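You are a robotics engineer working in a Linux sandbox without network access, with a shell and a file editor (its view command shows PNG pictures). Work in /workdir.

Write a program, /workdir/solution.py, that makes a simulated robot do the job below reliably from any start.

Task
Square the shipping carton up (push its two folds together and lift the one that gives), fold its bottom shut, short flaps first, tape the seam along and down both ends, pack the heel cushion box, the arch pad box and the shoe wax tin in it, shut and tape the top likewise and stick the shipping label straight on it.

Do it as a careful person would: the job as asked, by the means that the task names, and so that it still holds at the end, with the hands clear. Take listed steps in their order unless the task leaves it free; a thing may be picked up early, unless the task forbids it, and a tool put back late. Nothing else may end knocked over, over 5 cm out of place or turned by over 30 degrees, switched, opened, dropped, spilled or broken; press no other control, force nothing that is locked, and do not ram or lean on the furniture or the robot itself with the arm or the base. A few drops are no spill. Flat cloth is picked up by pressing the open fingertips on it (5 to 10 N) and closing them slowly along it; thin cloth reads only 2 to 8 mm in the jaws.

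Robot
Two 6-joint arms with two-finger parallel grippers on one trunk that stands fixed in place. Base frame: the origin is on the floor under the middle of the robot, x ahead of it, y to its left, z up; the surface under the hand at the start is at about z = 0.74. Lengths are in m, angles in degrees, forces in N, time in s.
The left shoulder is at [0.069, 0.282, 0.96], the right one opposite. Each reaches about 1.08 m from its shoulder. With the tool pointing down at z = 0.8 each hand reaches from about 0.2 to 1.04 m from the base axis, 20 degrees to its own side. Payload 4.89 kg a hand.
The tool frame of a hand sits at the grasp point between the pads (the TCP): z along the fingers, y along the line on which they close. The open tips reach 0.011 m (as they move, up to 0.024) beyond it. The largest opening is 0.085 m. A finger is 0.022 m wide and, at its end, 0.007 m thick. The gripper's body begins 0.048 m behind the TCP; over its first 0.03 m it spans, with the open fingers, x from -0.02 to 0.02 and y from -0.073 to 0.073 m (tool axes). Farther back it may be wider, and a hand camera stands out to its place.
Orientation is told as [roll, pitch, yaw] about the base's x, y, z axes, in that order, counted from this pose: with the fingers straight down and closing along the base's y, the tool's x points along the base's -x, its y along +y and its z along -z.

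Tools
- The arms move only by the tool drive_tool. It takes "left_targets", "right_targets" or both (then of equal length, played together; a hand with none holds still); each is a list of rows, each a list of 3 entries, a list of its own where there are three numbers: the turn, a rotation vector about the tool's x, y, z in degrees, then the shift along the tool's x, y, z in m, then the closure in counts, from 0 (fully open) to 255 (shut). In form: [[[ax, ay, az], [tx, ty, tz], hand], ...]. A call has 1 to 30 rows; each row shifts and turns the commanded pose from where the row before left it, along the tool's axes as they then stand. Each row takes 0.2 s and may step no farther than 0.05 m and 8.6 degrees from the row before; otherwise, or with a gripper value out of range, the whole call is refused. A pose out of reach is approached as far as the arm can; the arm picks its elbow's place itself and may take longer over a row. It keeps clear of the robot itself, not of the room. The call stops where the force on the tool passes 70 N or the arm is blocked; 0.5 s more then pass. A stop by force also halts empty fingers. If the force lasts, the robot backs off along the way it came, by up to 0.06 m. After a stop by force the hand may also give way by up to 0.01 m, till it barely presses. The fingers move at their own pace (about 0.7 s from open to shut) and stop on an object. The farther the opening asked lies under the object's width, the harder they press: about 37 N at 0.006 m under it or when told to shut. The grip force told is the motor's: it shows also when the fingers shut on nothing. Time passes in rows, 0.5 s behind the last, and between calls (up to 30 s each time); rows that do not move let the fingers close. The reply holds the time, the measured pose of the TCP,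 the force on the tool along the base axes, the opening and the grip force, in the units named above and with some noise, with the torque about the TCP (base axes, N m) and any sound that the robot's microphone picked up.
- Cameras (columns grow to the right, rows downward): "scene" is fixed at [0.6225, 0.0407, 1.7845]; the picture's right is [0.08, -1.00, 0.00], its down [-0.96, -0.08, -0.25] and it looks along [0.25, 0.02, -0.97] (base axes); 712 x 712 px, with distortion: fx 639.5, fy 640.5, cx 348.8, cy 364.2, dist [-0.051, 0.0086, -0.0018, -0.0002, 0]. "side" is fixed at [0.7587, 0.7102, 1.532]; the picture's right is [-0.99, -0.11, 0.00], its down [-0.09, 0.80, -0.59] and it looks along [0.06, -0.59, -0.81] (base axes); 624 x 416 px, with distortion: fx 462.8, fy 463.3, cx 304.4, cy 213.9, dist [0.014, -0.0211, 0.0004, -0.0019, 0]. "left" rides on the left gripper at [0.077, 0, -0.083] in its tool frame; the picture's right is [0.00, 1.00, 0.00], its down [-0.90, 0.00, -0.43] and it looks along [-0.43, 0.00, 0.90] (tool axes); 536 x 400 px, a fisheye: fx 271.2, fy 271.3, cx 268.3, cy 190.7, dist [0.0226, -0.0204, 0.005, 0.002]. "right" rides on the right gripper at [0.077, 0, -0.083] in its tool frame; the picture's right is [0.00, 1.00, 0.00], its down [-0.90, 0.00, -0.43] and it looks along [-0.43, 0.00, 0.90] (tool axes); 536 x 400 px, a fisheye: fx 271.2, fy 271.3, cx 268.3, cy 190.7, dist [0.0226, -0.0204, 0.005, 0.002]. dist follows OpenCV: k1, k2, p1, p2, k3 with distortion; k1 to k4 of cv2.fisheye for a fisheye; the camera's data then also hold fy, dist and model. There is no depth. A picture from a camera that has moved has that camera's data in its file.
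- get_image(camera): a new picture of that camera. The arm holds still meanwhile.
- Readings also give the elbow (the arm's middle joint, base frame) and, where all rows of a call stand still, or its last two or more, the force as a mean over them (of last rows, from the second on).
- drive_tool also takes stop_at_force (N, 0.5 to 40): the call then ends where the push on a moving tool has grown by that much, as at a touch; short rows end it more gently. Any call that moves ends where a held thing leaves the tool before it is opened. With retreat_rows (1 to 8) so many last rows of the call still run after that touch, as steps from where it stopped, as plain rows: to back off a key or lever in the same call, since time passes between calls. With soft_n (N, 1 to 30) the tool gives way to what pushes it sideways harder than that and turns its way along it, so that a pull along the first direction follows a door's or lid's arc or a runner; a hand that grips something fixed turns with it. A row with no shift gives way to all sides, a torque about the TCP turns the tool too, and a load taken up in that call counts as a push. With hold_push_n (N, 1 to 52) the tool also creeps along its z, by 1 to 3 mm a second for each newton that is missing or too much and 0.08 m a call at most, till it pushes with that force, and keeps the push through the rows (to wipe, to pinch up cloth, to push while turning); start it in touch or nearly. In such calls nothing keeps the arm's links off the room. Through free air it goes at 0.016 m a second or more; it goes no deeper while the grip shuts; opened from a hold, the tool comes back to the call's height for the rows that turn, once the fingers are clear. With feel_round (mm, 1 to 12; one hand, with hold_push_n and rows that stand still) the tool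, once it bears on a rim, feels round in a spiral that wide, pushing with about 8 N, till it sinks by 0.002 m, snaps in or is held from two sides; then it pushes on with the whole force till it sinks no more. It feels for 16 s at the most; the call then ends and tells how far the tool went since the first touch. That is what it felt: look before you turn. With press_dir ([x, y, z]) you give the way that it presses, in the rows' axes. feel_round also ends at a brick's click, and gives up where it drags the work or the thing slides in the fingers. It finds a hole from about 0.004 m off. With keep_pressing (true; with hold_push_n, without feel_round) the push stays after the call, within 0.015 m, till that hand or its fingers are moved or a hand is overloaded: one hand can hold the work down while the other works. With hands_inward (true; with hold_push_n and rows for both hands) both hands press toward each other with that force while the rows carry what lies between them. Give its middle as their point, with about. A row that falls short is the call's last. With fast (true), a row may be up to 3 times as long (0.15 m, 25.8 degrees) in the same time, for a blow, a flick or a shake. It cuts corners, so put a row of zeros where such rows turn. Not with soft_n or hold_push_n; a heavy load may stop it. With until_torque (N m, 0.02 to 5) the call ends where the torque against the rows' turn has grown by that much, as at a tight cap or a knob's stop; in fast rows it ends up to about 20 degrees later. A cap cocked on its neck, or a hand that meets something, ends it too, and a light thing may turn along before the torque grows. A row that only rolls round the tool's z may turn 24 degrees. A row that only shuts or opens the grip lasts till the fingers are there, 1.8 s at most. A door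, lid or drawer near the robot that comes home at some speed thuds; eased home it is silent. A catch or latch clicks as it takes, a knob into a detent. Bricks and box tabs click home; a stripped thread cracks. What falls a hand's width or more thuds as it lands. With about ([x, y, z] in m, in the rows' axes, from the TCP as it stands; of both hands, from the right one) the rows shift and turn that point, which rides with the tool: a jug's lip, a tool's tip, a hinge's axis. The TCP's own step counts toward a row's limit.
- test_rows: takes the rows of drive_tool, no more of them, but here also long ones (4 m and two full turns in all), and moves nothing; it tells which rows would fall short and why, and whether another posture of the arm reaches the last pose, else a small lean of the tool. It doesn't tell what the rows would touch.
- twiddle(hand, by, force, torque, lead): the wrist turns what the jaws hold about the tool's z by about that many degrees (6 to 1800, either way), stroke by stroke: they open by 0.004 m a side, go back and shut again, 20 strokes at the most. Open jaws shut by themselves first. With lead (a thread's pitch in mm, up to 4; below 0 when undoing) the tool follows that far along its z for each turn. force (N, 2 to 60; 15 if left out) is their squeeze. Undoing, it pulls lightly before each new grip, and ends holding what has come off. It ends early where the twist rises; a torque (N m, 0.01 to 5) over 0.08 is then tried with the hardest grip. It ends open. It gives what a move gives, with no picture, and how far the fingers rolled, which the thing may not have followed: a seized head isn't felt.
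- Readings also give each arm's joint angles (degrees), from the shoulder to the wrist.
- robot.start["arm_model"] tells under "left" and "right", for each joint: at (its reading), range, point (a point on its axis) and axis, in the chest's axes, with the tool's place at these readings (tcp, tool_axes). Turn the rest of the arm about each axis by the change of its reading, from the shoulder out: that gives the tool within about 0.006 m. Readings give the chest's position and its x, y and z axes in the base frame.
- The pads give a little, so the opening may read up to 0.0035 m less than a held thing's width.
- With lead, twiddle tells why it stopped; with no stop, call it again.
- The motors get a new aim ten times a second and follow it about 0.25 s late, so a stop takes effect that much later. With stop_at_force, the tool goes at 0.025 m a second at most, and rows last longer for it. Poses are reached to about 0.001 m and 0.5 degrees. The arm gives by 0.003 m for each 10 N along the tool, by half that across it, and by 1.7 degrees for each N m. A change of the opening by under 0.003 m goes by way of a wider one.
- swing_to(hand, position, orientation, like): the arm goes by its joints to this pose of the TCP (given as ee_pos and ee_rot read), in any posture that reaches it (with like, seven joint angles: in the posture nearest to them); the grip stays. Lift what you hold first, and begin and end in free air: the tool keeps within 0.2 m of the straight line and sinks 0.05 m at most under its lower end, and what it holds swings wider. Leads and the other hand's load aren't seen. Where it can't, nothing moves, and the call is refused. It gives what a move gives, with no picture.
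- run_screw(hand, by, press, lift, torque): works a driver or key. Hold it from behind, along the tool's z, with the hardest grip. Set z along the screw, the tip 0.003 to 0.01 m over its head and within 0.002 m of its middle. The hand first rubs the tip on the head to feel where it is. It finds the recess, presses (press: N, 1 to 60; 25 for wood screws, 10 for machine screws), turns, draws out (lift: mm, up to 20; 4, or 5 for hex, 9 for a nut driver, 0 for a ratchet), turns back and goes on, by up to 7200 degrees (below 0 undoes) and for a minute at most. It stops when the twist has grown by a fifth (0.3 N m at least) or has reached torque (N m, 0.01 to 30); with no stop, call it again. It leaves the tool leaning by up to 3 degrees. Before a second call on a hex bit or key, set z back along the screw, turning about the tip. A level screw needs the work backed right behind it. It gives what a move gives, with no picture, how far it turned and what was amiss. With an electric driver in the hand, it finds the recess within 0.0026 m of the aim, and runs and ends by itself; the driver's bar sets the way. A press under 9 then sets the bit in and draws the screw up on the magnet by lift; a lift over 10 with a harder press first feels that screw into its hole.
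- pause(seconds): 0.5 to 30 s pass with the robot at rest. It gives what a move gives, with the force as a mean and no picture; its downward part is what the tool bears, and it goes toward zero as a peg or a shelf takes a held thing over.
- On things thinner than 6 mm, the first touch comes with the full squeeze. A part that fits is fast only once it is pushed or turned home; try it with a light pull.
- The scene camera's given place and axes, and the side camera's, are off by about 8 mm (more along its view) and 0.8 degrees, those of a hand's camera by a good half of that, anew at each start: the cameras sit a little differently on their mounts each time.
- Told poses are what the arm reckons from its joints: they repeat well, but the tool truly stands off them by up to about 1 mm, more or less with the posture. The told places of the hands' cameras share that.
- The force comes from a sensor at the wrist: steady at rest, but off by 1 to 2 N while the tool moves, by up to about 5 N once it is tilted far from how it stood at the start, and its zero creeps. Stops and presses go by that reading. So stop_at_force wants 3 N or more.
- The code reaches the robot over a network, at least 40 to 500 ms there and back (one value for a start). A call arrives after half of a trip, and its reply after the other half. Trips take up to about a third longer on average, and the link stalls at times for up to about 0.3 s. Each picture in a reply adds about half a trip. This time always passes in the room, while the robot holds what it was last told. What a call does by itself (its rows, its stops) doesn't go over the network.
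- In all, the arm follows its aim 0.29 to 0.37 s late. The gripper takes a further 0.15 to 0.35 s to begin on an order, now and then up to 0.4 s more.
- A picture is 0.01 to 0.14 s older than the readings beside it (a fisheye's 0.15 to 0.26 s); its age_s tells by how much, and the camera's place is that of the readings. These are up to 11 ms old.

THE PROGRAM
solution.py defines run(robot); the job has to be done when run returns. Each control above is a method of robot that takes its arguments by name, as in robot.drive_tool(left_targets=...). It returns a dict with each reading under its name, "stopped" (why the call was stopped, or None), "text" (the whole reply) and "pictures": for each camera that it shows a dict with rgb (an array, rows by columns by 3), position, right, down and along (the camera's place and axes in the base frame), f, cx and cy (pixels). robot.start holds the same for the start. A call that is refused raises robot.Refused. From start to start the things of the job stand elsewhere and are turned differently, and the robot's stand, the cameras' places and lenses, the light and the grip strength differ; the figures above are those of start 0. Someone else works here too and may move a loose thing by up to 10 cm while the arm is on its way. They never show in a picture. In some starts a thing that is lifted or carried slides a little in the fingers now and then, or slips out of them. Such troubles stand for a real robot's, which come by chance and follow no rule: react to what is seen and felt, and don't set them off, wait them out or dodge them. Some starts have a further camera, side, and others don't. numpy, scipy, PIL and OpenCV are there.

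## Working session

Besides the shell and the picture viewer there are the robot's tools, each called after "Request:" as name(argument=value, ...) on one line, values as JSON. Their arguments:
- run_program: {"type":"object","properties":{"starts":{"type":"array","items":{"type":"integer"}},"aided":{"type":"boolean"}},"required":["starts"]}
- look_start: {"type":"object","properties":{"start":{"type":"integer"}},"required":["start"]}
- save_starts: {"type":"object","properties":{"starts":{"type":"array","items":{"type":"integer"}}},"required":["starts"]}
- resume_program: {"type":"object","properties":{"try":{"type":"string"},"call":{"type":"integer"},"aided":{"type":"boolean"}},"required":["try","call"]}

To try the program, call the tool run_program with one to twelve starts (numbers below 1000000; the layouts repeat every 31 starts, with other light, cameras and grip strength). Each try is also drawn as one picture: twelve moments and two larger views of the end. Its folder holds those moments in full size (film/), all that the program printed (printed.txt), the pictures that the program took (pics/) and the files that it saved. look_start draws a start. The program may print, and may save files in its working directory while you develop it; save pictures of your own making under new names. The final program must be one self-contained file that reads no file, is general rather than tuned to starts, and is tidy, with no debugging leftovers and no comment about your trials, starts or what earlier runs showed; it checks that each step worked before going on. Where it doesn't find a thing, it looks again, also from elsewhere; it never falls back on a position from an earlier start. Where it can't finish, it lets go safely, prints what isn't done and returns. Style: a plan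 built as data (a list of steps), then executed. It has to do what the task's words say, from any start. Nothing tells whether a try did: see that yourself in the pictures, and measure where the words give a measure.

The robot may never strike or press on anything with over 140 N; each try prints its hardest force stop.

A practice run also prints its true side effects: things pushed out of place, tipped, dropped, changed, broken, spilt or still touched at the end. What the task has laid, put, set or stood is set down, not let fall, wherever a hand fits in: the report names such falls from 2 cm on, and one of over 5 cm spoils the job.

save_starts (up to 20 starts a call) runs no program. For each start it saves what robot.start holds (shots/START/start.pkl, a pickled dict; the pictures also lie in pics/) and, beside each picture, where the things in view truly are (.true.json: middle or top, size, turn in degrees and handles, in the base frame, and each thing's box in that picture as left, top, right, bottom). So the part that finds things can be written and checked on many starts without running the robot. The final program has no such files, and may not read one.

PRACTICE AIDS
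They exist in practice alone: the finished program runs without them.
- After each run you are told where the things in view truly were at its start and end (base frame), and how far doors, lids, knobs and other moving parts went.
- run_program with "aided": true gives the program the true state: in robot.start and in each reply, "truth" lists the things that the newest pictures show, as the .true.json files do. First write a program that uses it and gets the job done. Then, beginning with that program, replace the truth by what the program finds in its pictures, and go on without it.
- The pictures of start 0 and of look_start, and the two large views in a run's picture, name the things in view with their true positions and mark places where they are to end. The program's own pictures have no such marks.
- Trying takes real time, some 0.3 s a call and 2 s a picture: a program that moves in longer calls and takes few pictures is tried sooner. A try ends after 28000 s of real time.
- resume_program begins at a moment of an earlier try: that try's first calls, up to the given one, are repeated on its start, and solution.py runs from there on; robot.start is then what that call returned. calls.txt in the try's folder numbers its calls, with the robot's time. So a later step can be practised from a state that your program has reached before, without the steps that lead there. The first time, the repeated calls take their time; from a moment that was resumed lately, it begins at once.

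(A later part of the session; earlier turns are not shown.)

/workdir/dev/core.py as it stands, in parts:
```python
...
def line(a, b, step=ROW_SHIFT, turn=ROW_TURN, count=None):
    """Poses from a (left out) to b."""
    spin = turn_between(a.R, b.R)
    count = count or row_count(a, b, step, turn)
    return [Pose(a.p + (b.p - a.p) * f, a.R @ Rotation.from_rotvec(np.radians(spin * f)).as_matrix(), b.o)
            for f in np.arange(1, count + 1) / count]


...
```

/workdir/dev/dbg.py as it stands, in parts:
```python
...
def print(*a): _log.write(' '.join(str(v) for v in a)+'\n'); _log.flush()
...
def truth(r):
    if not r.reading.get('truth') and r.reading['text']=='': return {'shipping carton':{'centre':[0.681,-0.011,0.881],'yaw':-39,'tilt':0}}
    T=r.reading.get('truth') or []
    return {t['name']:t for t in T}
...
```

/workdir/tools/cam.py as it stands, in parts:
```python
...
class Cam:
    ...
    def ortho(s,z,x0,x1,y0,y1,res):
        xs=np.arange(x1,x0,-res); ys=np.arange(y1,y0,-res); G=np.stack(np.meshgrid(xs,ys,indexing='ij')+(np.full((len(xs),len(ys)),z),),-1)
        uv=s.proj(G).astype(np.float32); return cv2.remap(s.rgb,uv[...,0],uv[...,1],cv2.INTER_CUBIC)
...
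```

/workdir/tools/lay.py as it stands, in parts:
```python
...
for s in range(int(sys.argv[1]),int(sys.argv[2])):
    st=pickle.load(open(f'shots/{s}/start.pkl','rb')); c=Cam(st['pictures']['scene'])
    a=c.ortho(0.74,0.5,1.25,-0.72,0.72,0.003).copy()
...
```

View /workdir/v/a.png

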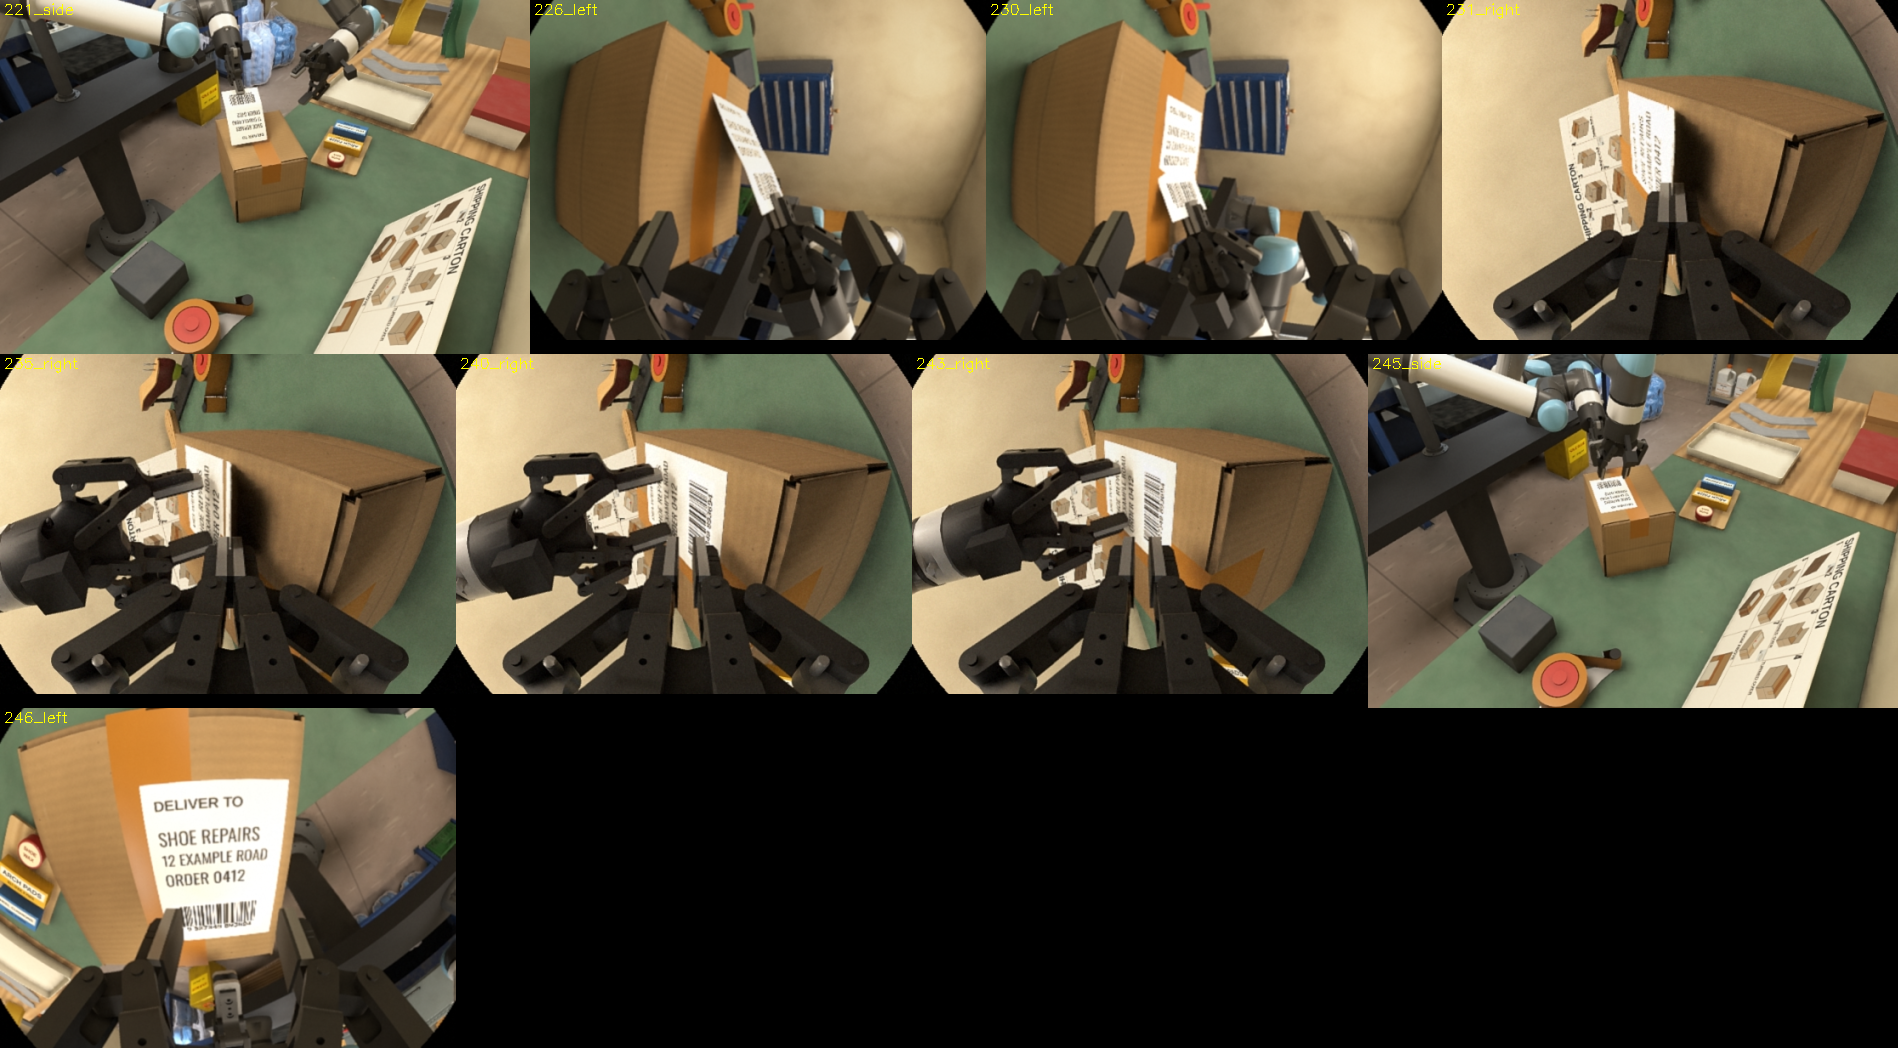

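```bash
cd /workdir && cat dev/e1.py; ls runs; cat runs/009*/log.txt runs/008*/log.txt 2>/dev/null | cut -c1-200 | head -50; python3 - <<'E'
import pickle,numpy as np
T=pickle.load(open('tools/truth.pkl','rb'))
print({tuple(s['label feeder']['foot_top_z']) for s in T.values() if 'label feeder' in s},{tuple(s['shipping carton']['size']) for s in T.values()})
for n,t in T[2].items(): print(n,t['centre'],t['size'])
E
```

```text
def run(robot):
    b=Bot(robot)
    print(type(robot.start.get('truth')), [m for m in dir(robot) if not m.startswith('_')])
    G=V(0.888,-0.405,0.769)
    b.move(right=(V(0.80,-0.33,0.98),rpy(0,0,0)))
    print(b.last['text']); print(list(b.last.keys()), list(b.last.get('pictures',{})))
    b.pic('right'); print(b.last['text']); b.tell()
    tip=V(0.91,-0.29,0.77)
    for R,d in((rpy(0,25,0),0.17),(rpy(0,-10,0),0.15),(rpy(0,-15,-60),0.15),(rpy(0,-15,-110),0.15),(rpy(0,25,-90),0.17)):
        along=R@V(-0.43,0,0.9); down=R@V(-0.9,0,-0.43)
        look=unit(along-0.25*down)
        p=tip-look*(d+0.04)-R@V(0.077,0,-0.083)
        print(p)
        if p[2]<0.83: p[2]=0.83
        b.move(right=(p,R)); b.show(hs=['right'])
        b.pic('right'); b.tell()
    b.move(right=(V(0.70,-0.40,1.0),rpy(0,0,0)))
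    b.pic('scene'); b.tell()
    print(b.last['truth'])
003_start2
004_start2
005_start2
006_start2
007_start2
008_start2
009_start2
010_start2
011_start2
012_start2
013_start2
014_start2
015_start2
016_start2
017_start2
018_start2
019_start2
020_start2
021_start2
022_start2
023_start2
024_start2
025_start2
026_start2
18 t=22.8 |l 788.7 206.2 761.7 F-0.2 25.7 0.8 o52.4 |r 788.6 -208.8 812.9 F0.8 -23.0 4.1 o52.4
  T  bw=162 carton[0.789, 0.085, 0.742] y-90.0 t0 lw=18
25 t=24.3 |l 788.6 204.7 761.6 F0.0 20.8 0.6 o52.4 |r 788.2 -202.7 833.8 F0.1 -18.5 5.3 o52.4
  T  bw=155 carton[0.788, 0.084, 0.742] y-90.0 t0 lw=25
35 t=26.0 |l 788.4 203.3 761.6 F-0.2 17.2 0.2 o52.4 |r 788.4 -187.1 863.2 F-2.0 -14.7 5.9 o52.4
  T  bw=145 carton[0.788, 0.082, 0.742] y-90.0 t0 lw=35
50 t=28.5 |l 767.9 176.5 761.2 F0.4 12.3 -1.2 o52.4 |r 768.2 -178.3 899.0 F0.1 -9.6 7.2 o52.4
  T  bw=128 carton[0.768, 0.054, 0.742] y-90.0 t0 lw=52
65 t=30.2 |l 748.9 148.6 763.5 F0.8 7.9 1.8 o52.4 |r 747.9 -162.8 921.5 F-0.2 -6.9 -0.1 o52.1
  T  bw=111 carton[0.749, 0.023, 0.743] y-90.0 t1 lw=69
78 t=31.9 |l 728.1 124.6 761.7 F-0.7 9.8 -0.6 o52.4 |r 727.7 -149.2 935.1 F1.2 -10.6 0.2 o52.1
  T  bw=75 carton[0.729, -0.079, 0.748] y-90.0 t2 lw=105
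L t=34.4 |l 628.3 244.9 899.9 F-1.0 0.0 0.1 o52.4 |r 727.2 -146.0 935.3 F0.4 -2.1 -0.9 o52.1
  T  bw=110 carton[0.725, 0.031, 0.742] y-90.0 t0 lw=70 rw=70
90 t=36.0 |l 628.4 245.1 899.8 F-0.4 -0.3 0.7 o52.4 |r 727.5 -109.2 938.1 F0.6 -0.4 0.6 o52.1
  T  bw=148 carton[0.725, 0.06, 0.742] y-90.0 t0 lw=32 rw=32
rel t=38.7 |l 628.5 244.9 899.9 F-0.7 0.1 0.4 o52.4 |r 727.4 -239.0 884.2 F0.1 0.1 0.7 o52.1
  T  bw=148 carton[0.725, 0.06, 0.742] y-90.0 t0 lw=32 rw=32
  T  bw=148 carton[0.725, 0.06, 0.742] y-90.0 t0 lw=32 rw=32
  T  bw=148 carton[0.725, 0.06, 0.742] y-90.0 t0 lw=32 rw=32
105 t=45.9 |l 628.4 245.1 899.8 F-0.3 0.6 1.0 o52.4 |r 727.6 -61.9 933.5 F0.3 -0.5 -0.1 o52.1
  T  bw=148 carton[0.725, 0.06, 0.742] y-90.0 t0 lw=32 rw=32
rel t=48.6 |l 628.4 244.9 899.9 F-0.4 0.4 0.8 o52.4 |r 727.7 -202.5 913.6 F1.0 -0.2 -0.4 o52.1
  T  bw=148 carton[0.725, 0.06, 0.742] y-90.0 t0 lw=32 rw=32
  T  bw=148 carton[0.725, 0.06, 0.742] y-90.0 t0 lw=32 rw=32
  T  bw=148 carton[0.725, 0.06, 0.742] y-90.0 t0 lw=32 rw=32
120 t=55.8 |l 628.4 245.1 899.8 F-0.5 0.2 -0.2 o52.4 |r 727.5 -19.0 916.4 F-0.4 -0.3 -0.3 o52.1
  T  bw=148 carton[0.725, 0.06, 0.742] y-90.0 t0 ftf=1 lw=32 rw=32
rel t=58.7 |l 628.5 244.8 899.9 F-0.5 -0.1 0.4 o52.4 |r 727.8 -159.5 933.1 F0.2 0.1 -0.5 o52.1
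  T  bw=148 carton[0.725, 0.06, 0.742] y-90.0 t0 lw=32 rw=32
  T  bw=148 carton[0.725, 0.06, 0.742] y-90.0 t0 lw=32 rw=32
  T  bw=148 carton[0.725, 0.06, 0.742] y-90.0 t0 lw=32 rw=32
still t=23.0 |l 789.0 207.7 761.9 F-0.4 29.4 0.7 o52.4 |r 789.3 -211.3 795.1 F-0.8 -32.3 3.8 o52.4
  T  bw=168 carton[0.789, 0.087, 0.742] y-90.0 t0 lw=12 rw=12
16 t=24.3 |l 788.8 206.0 761.9 F-0.6 24.4 0.8 o52.4 |r 788.8 -212.3 805.6 F-0.8 -22.2 3.7 o52.4
  T  bw=164 carton[0.789, 0.085, 0.742] y-90.0 t0 lw=16 rw=16
22 t=27.1 |l 788.8 205.9 761.8 F0.2 24.3 0.5 o52.4 |r 788.9 -206.9 823.0 F-1.4 -23.1 5.9 o52.4
  T  bw=158 carton[0.789, 0.085, 0.742] y-90.0 t0 lw=22 rw=22
30 t=28.6 |l 787.9 199.0 761.1 F-0.6 5.5 -0.1 o52.4 |r 787.4 -189.7 841.4 F-1.1 -5.3 1.1 o51.6
  T  bw=144 carton[0.788, 0.077, 0.742] y-90.0 t0 lw=36 rw=36
45 t=30.4 |l 787.9 197.0 761.4 F0.0 2.6 -0.5 o52.4 |r 787.7 -163.2 874.1 F-0.5 -2.8 -0.3 o51.6
  T  bw=135 carton[0.788, 0.074, 0.748] y-90.0 t3 lw=45 rw=45
60 t=32.3 |l 788.0 196.7 761.8 F-0.2 1.5 0.1 o52.4 |r 787.9 -128.3 895.9 F-0.9 -0.3 0.1 o51.6
  T  bw=139 carton[0.788, 0.076, 0.766] y-90.0 t13 lw=41 rw=41
75 t=34.2 |l 787.9 196.6 761.8 F-1.1 2.6 -0.3 o52.4 |r 787.9 -90.0 908.4 F-2.0 -3.7 0.3 o51.6
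  T  bw=150 carton[0.788, 0.083, 0.788] y-90.0 t25 lw=30 rw=30
rel t=36.7 |l 788.0 196.5 761.8 F-0.6 0.0 0.3 o52.4 |r 787.6 -184.3 827.8 F-1.0 0.0 -1.1 o51.3
  T  bw=157 carton[0.788, 0.075, 0.755] y-90.0 t7 lw=23 rw=23
  T  bw=157 carton[0.788, 0.075, 0.754] y-90.0 t7 lw=23 rw=23
L t=44.1 |l 787.2 202.1 770.2 F-1.4 -2.3 2.0 o52.4 |r 787.8 -183.7 826.9 F-0.7 -0.6 -1.5 o51.6Traceback (most recent call last):
  File "<stdin>", line 3, in <module>
KeyError: 'shipping carton'
```

```bash
cd /workdir && python3 - <<'E'
import pickle,numpy as np,sys
sys.path.insert(0,'tools')
from cam import *
from scipy.spatial.transform import Rotation as Ro
T=pickle.load(open('tools/truth.pkl','rb'))
rows={}
for s in range(31):
    st=pickle.load(open(f'shots/{s}/start.pkl','rb'))
    for cn,p in st['pictures'].items():
        im=cv2.blur(p['rgb'].astype(np.float32),(3,3))+4
        a=np.log(im[...,0]/im[...,1]); b=np.log(im[...,1]/im[...,2]); v=im.mean(2)
        m=(a<-0.12)&(b>-0.15)&(b<0.8)&(v>30)
        rows.setdefault(cn,[]).append((np.median(a[m]),np.median(b[m]),np.median(v[m]),m.mean()))
for cn,r in rows.items():
    r=np.array(r); print(cn,len(r),'mat a',r[:,0].min().round(2),r[:,0].mean().round(2),r[:,0].max().round(2),'b',r[:,1].min().round(2),r[:,1].mean().round(2),r[:,1].max().round(2),'v',r[:,2].min().round(),r[:,2].max().round(),'share',r[:,3].min().round(2))
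# scatter of all scene pixels, mat-normalised
H=np.zeros((400,500))
for s in range(31):
    p=pickle.load(open(f'shots/{s}/start.pkl','rb'))['pictures']['scene']; im=cv2.blur(Cam(p).ortho(0.76,0.6,1.02,-0.6,0.65,0.0015).astype(np.float32),(3,3))+4
    a=np.log(im[...,0]/im[...,1]); b=np.log(im[...,1]/im[...,2]); m=(a<-0.12)&(b>-0.15)&(b<0.8)
    a=a-np.median(a[m])-0.3; b=b-np.median(b[m])+0.25
    H+=np.histogram2d(-b.ravel(),a.ravel(),(400,500),((-3,1),(-1,1.5)))[0]
I=cv2.applyColorMap((np.log1p(H)/np.log1p(H.max())*255).astype(np.uint8),cv2.COLORMAP_TURBO); I=cv2.resize(I,None,fx=2,fy=2)
for a in np.arange(-1,1.5,0.25): cv2.putText(I,'%.2f'%a,(int((a+1)*400),790),0,0.45,(255,255,255)); cv2.line(I,(int((a+1)*400),0),(int((a+1)*400),800),(90,90,90))
for b in np.arange(-1,3,0.25): cv2.putText(I,'%.2f'%b,(0,int((3-b)*200)),0,0.45,(255,255,255)); cv2.line(I,(0,int((3-b)*200)),(1000,int((3-b)*200)),(90,90,90))
cv2.imwrite('v/a.png',I)
E
```

```text
scene 31 mat a -0.27 -0.19 -0.13 b 0.13 0.23 0.31 v 80.0 130.0 share 0.06
right 31 mat a -0.27 -0.18 -0.12 b 0.18 0.23 0.32 v 78.0 166.0 share 0.0
left 31 mat a -0.27 -0.19 -0.13 b 0.16 0.23 0.28 v 91.0 164.0 share 0.04
side 31 mat a -0.31 -0.19 -0.13 b -0.03 0.21 0.3 v 84.0 182.0 share 0.02
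```

View /workdir/v/a.png

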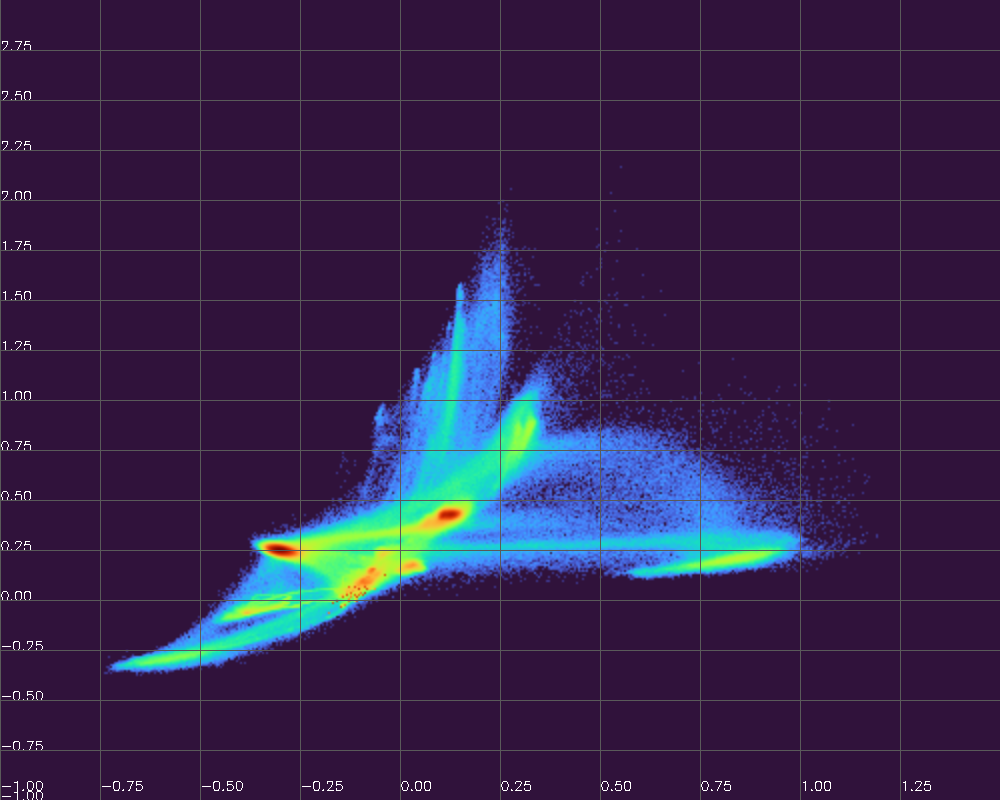

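```bash
cd /workdir && for n in 007 008 009 010; do echo "#### $n"; sed -n '/^def run/,$p' runs/${n}_start2/solution.py | cut -c1-260; done | head -90; cat runs/007*/log.txt | cut -c1-160 | head -30; echo; cat runs/010*/log.txt | cut -c1-160 | head -40; python3 - <<'E'
import pickle,numpy as np
T=pickle.load(open('tools/truth.pkl','rb'))
print({tuple(s['label feeder']['foot_top_z']) for s in T.values() if 'label feeder' in s})
for n,t in T[2].items(): print(n,t['centre'],t['size'])
E
```

```text
#### 007
def run(robot):
    b=Bot(robot)
    RR=lambda a: rot(X,a)@rpy(0,0,-90)
    cx=0.788; yl=0.182; yr=-0.222
    b.move(left=at(V(cx,yl+0.02,0.85),RR(0),100),right=at(V(cx,yr-0.02,0.85),RR(5),100),hold=2)
    b.move(left=at(V(cx,yl+0.02,0.7415),RR(0),100),right=at(V(cx,yr-0.02,0.7435),RR(5),100))
    b.move(left=(b.p['left']-Y*0.008,None)); b.show('L',['left']); b.tell()
    b.move(right=(b.p['right']+Y*0.04,None),stop_at_force=8); b.show('R'); b.tell()
    b.move(right=(b.p['right']+Y*0.006,None)); b.show('squeeze'); b.tell()
    b.move(right=(b.p['right']+Y*0.0015+Z*0.03,None),step=0.01); b.show('lift'); b.tell()
    for i in range(10):
        b.move(right=(b.p['right']+Y*0.002,None)); b.show('squeeze'); b.tell()
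        if abs(b.F('right')[1])>52: break
    b.pic('side'); b.pic('left')
#### 008
def run(robot):
    b=Bot(robot,{'left':100,'right':100})
    RR=lambda a: rot(X,a)@rpy(0,0,-90)
    b.move(right=(b.p['right'],None),hold=2); b.show('still'); b.tell()
    B=V(0.789,-0.028,0.743)
    def tip(th,r,out):
        t=np.radians(th); u=V(0,-np.cos(t),np.sin(t)); n=V(0,-np.sin(t),-np.cos(t))
        return B+u*r+n*out
    def pose(th,r,a):
        R=RR(a); return at(tip(th,r,0.006)-R[:,0]*0.011,R,100)
    for th,r,a in ((16,0.180,7),(22,0.178,10),(30,0.176,15),(45,0.172,25),(60,0.168,35),(75,0.165,45)):
        b.move(right=pose(th,r,a),step=0.01); b.show(th); b.tell()
    b.pic('side')
    b.move(right=[pose(55,0.165,45),pose(30,0.165,40)],step=0.02); b.show('rel'); b.tell()
    b.pause(5); b.tell()
    b.move(left=at(V(0.788,0.204,0.752),RR(-25),100)); b.show('L')
    for th in (90,105):
        b.move(right=[pose(55,0.165,45),pose(75,0.165,45),pose(th,0.165,55)],step=0.02); b.show(th); b.tell()
        b.move(right=[pose(75,0.165,45),pose(45,0.165,45)],step=0.02); b.show('rel'); b.tell()
    b.pause(10); b.tell(); b.pic('side')
#### 009
def run(robot):
    b=Bot(robot,{'left':100,'right':100})
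    RR=lambda a,p=0: rot(X,a)@rot(Y,p)@rpy(0,0,-90)
    B=V(0.789,-0.036,0.743)
    def pose(th,a,deep,p=0,over=0.006):
        t=np.radians(th); C=B+V(0,-np.cos(t),np.sin(t))*0.18; R=RR(a,p); n=R[:,0]
        return at(C-n*(0.011+0.003-deep)+R[:,2]*over,R,100)
    for th,a,d in ((18,2,0.010),(25,0,0.006),(35,-5,0.004),(50,-10,0.003),(65,-15,0.003),(78,-18,0.003)):
        sh=V(-0.02,-0.025,0)*(th>=50); B+=sh
        b.move(right=pose(th,a,d),left=(b.p['left']+sh,None),step=0.01); b.show(th); b.tell()
    b.pic('right')
    b.move(left=[(b.p['left']+Y*0.015,None),(b.p['left']+V(-0.1,0.12,0.14),None)]); b.show('L'); b.tell()
    for th in (90,105,120):
        b.move(right=pose(th,-20,0.003,over=0.008),step=0.01); b.show(th); b.tell()
        if th==120: b.pic('side')
        b.move(right=[pose(th-15,-20,0.002),pose(th-30,-20,0.0),pose(th-45,-15,0.0)],step=0.02); b.show('rel'); b.tell()
        b.pause(2); b.tell()
        if th<120: b.move(right=[pose(th-30,-20,0.002),pose(th-15,-20,0.003),pose(th,-20,0.003)],step=0.02); b.tell()
    b.pause(10); b.tell(); b.pic('side')
#### 010
def run(robot):
    b=Bot(robot,{'left':100,'right':100})
    RR=lambda a,p=0: rot(X,a)@rot(Y,p)@rpy(0,0,-90)
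    B=V(0.725,-0.050,0.743)
    def pose(th,r=0.16):
        t=np.radians(th); u=V(0,-np.cos(t),np.sin(t)); n=V(0,-np.sin(t),-np.cos(t)); R=RR(0,-15)
        if th<90: tip=B+u*0.18-Y*0.014-Z*(0.18-r)
        else: tip=B+u*r+n*0.003-Y*0.011
        return at(tip,R,255)
    RL=rpy(0,-55,0)
    b.move(left=[at(V(0.55,0.2,0.85),RL),at(V(0.56,0.07,0.79),RL),at(V(0.618,0.07,0.765),RL)],right=[at(V(0.725,-0.235,0.93),RR(0,-15)),at(V(0.725,-0.235,0.82),RR(0,-15))]); b.show()
    b.move(left=(b.p['left']-Z*0.02,None),stop_at_force=4); b.show('pin')
    b.move(left=(b.p['left']-Z*0.004,None)); b.show('pin'); b.tell()
    cur=32
    for top in (90,110,130,145,160):
        b.move(right=[pose(t) for t in list(range(cur,top,10))+[top]],step=0.04,hold=2); b.show(top); b.tell()
        if top in(90,145): b.pic('side')
        b.move(right=[pose(t) for t in list(range(top-10,35,-10))+[32]],step=0.04,hold=2); b.show('rel'); b.tell()
    b.pause(10); b.tell(); b.pic('side')
L t=6.2 |l 787.7 194.1 761.7 F-0.3 0.5 0.3 o52.4
  T  bw=178 carton[0.788, 0.07, 0.742] y-90.0 t0 lw=2 rw=2
R t=8.1 |l 787.9 196.8 761.6 F-0.4 1.6 0.1 o52.4 |r 788.8 -226.8 763.9 F-0.2 -0.9 -0.8 o52.4 STOP stopped in row 1 (right hand): the force on the tool changed b
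  T  bw=178 carton[0.788, 0.076, 0.742] y-90.0 t0 lw=2 rw=2
squeeze t=9.2 |l 788.1 199.6 761.5 F-0.8 8.2 0.2 o52.4 |r 788.4 -223.3 764.1 F0.4 -9.3 -1.3 o52.4
  T  bw=178 carton[0.788, 0.079, 0.742] y-90.0 t0 lw=2 rw=2
lift t=10.8 |l 788.1 199.8 761.5 F-0.6 8.1 0.4 o52.4 |r 787.8 -222.2 792.7 F-0.6 -8.7 -0.2 o52.4
  T  bw=178 carton[0.788, 0.079, 0.75] y-90.0 t4 lw=2 rw=2
squeeze t=11.9 |l 788.3 200.2 761.5 F-0.6 9.7 0.4 o52.4 |r 788.2 -221.3 793.7 F-0.7 -12.1 -0.3 o52.4
  T  bw=178 carton[0.788, 0.08, 0.75] y-90.0 t4 lw=2 rw=2
squeeze t=13.0 |l 788.1 201.2 761.6 F-0.3 11.7 0.7 o52.4 |r 788.3 -220.3 793.6 F0.1 -13.0 -0.2 o52.4
  T  bw=178 carton[0.788, 0.081, 0.75] y-90.0 t4 lw=2 rw=2
squeeze t=14.1 |l 788.4 202.3 761.4 F-0.9 15.4 1.1 o52.4 |r 788.1 -219.1 793.9 F-0.1 -16.3 -0.4 o52.4
  T  bw=178 carton[0.788, 0.082, 0.75] y-90.0 t4 lw=2 rw=2
squeeze t=15.1 |l 788.5 203.4 761.5 F0.0 17.4 0.7 o52.4 |r 788.9 -217.9 793.7 F-0.5 -19.5 0.6 o52.4
  T  bw=178 carton[0.788, 0.083, 0.75] y-90.0 t4 lw=2 rw=2
squeeze t=16.2 |l 788.6 204.1 761.7 F-0.3 18.9 1.1 o52.4 |r 788.4 -217.0 793.8 F0.0 -22.2 0.8 o52.4
  T  bw=178 carton[0.788, 0.084, 0.75] y-90.0 t4 lw=2 rw=2
squeeze t=17.3 |l 788.8 204.8 761.8 F-0.8 21.4 1.1 o52.4 |r 788.9 -216.2 793.9 F-0.4 -24.1 0.8 o52.4
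  T  bw=178 carton[0.789, 0.085, 0.75] y-90.0 t4 lw=2 rw=2
squeeze t=18.4 |l 789.0 205.7 761.6 F-1.1 24.5 1.5 o52.4 |r 788.9 -215.0 793.7 F-0.4 -26.6 0.4 o52.4
  T  bw=178 carton[0.789, 0.086, 0.75] y-90.0 t4 lw=2 rw=2
squeeze t=19.4 |l 789.0 206.2 761.6 F-1.0 25.9 1.8 o52.4 |r 789.0 -214.4 794.2 F-0.7 -28.9 1.0 o52.4
  T  bw=178 carton[0.789, 0.086, 0.75] y-90.0 t4 lw=2 rw=2
squeeze t=20.5 |l 788.9 206.6 761.9 F-0.7 26.8 1.2 o52.4 |r 789.0 -212.5 794.8 F-0.5 -30.0 3.0 o52.4
  T  bw=168 carton[0.789, 0.086, 0.742] y-90.0 t0 lw=12 rw=12
squeeze t=21.5 |l 788.9 207.4 761.8 F-0.4 29.0 1.2 o52.4 |r 789.5 -211.3 795.2 F-0.8 -32.1 3.5 o52.4
  T  bw=168 carton[0.789, 0.087, 0.742] y-90.0 t0 lw=12 rw=12

 t=66.0 |l 598.2 69.8 778.8 F1.5 -2.0 1.8 o0.0 |r 719.0 -234.9 843.2 F0.2 0.3 -0.3 o0.0
pin t=67.7 |l 598.3 70.1 765.9 F3.0 -1.7 3.1 o0.0 |r 719.0 -234.9 843.3 F0.0 0.1 -0.5 o0.0 STOP stopped in row 1 (left hand): the force on the tool changed by a
pin t=68.7 |l 598.1 70.2 765.5 F2.1 -1.0 11.2 o0.0 |r 718.8 -234.9 843.5 F0.1 -0.3 -0.6 o0.0
  T  bw=148 carton[0.727, 0.06, 0.742] y-90.0 t0 ftf=1 lw=32
90 t=71.4 |l 598.1 70.3 765.5 F2.0 -0.4 11.1 o0.0 |r 719.9 -63.4 925.6 F0.5 -1.5 -0.6 o0.0
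  T  bw=90 carton[0.727, 0.06, 0.742] y-90.0 t0 ftf=1 lw=90
rel t=74.1 |l 598.1 70.3 765.5 F2.3 -1.5 11.5 o0.0 |r 718.7 -216.3 841.6 F-0.4 -0.2 0.0 o0.0
  T  bw=147 carton[0.727, 0.06, 0.742] y-90.0 t0 lw=33 rw=33
110 t=77.2 |l 598.1 70.3 765.5 F2.1 -1.4 10.9 o0.0 |r 720.0 -8.6 916.9 F0.3 -1.5 -0.9 o0.0
  T  bw=70 carton[0.727, 0.06, 0.742] y-90.0 t0 ftf=1 lw=110 rw=110
rel t=80.1 |l 598.1 70.3 765.5 F2.4 -1.5 10.5 o0.0 |r 718.8 -216.8 841.8 F0.1 1.0 0.2 o0.0
  T  bw=141 carton[0.727, 0.06, 0.742] y-90.0 t0 lw=39 rw=39
130 t=83.5 |l 598.1 70.3 765.5 F2.2 -1.6 10.5 o0.0 |r 720.0 39.9 889.9 F-1.0 -1.3 0.1 o0.0
  T  bw=49 carton[0.727, 0.06, 0.742] y-90.0 t0 ftf=1 lw=131 rw=131
rel t=86.8 |l 598.1 70.2 765.5 F2.1 -1.8 11.2 o0.0 |r 718.7 -216.7 842.0 F1.0 -0.6 -0.9 o0.0
  T  bw=120 carton[0.727, 0.06, 0.742] y-90.0 t0 lw=60 rw=60
SHORT right [0.719 0.068 0.86 ] [0.7241 0.0629 0.88  ] []
145 t=90.7 |l 598.3 71.0 765.6 F3.8 2.0 9.9 o0.0 |r 724.1 62.9 880.0 F0.7 -22.3 35.9 o0.0
  T  bw=45 carton[0.73, 0.074, 0.742] y-86.0 t0 ftf=1 lw=135 rw=135
SHORT right [ 0.719 -0.217  0.841] [ 0.716  -0.2112  0.82  ] []
rel t=94.6 |l 598.4 71.0 765.6 F2.5 1.6 11.3 o0.0 |r 716.0 -211.2 820.0 F0.2 -0.3 -0.4 o0.0
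  T  bw=102 carton[0.73, 0.075, 0.742] y-86.0 t0 ftf=1 lw=78 rw=78
160 t=98.3 |l 598.5 71.1 766.0 F0.2 -2.5 5.4 o0.0 |r 724.2 77.5 873.2 F-1.6 -3.1 9.3 o0.0 STOP stopped in row 16 (right hand): the force on the tool passed its 
  T  bw=45 carton[0.736, 0.098, 0.742] y-81.0 t0 ftf=1 lw=135 rw=135
rel t=102.2 |l 598.7 71.1 765.8 F2.1 -2.0 4.6 o0.0 |r 720.1 -217.7 840.3 F0.0 0.2 0.9 o0.0
  T  bw=94 carton[0.736, 0.098, 0.742] y-81.0 t0 ftf=1 lw=86 rw=86
  T  bw=94 carton[0.736, 0.098, 0.742] y-81.0 t0 ftf=1 lw=86 rw=86
{(0.74, 0.815)}
shipping carton [0.788, 0.07, 0.742] [0.22, 0.101, 0.004]
heel cushion box [0.853, 0.449, 0.767] [0.11, 0.052, 0.036]Traceback (most recent call last):
  File "<stdin>", line 4, in <module>
KeyError: 'centre'
```

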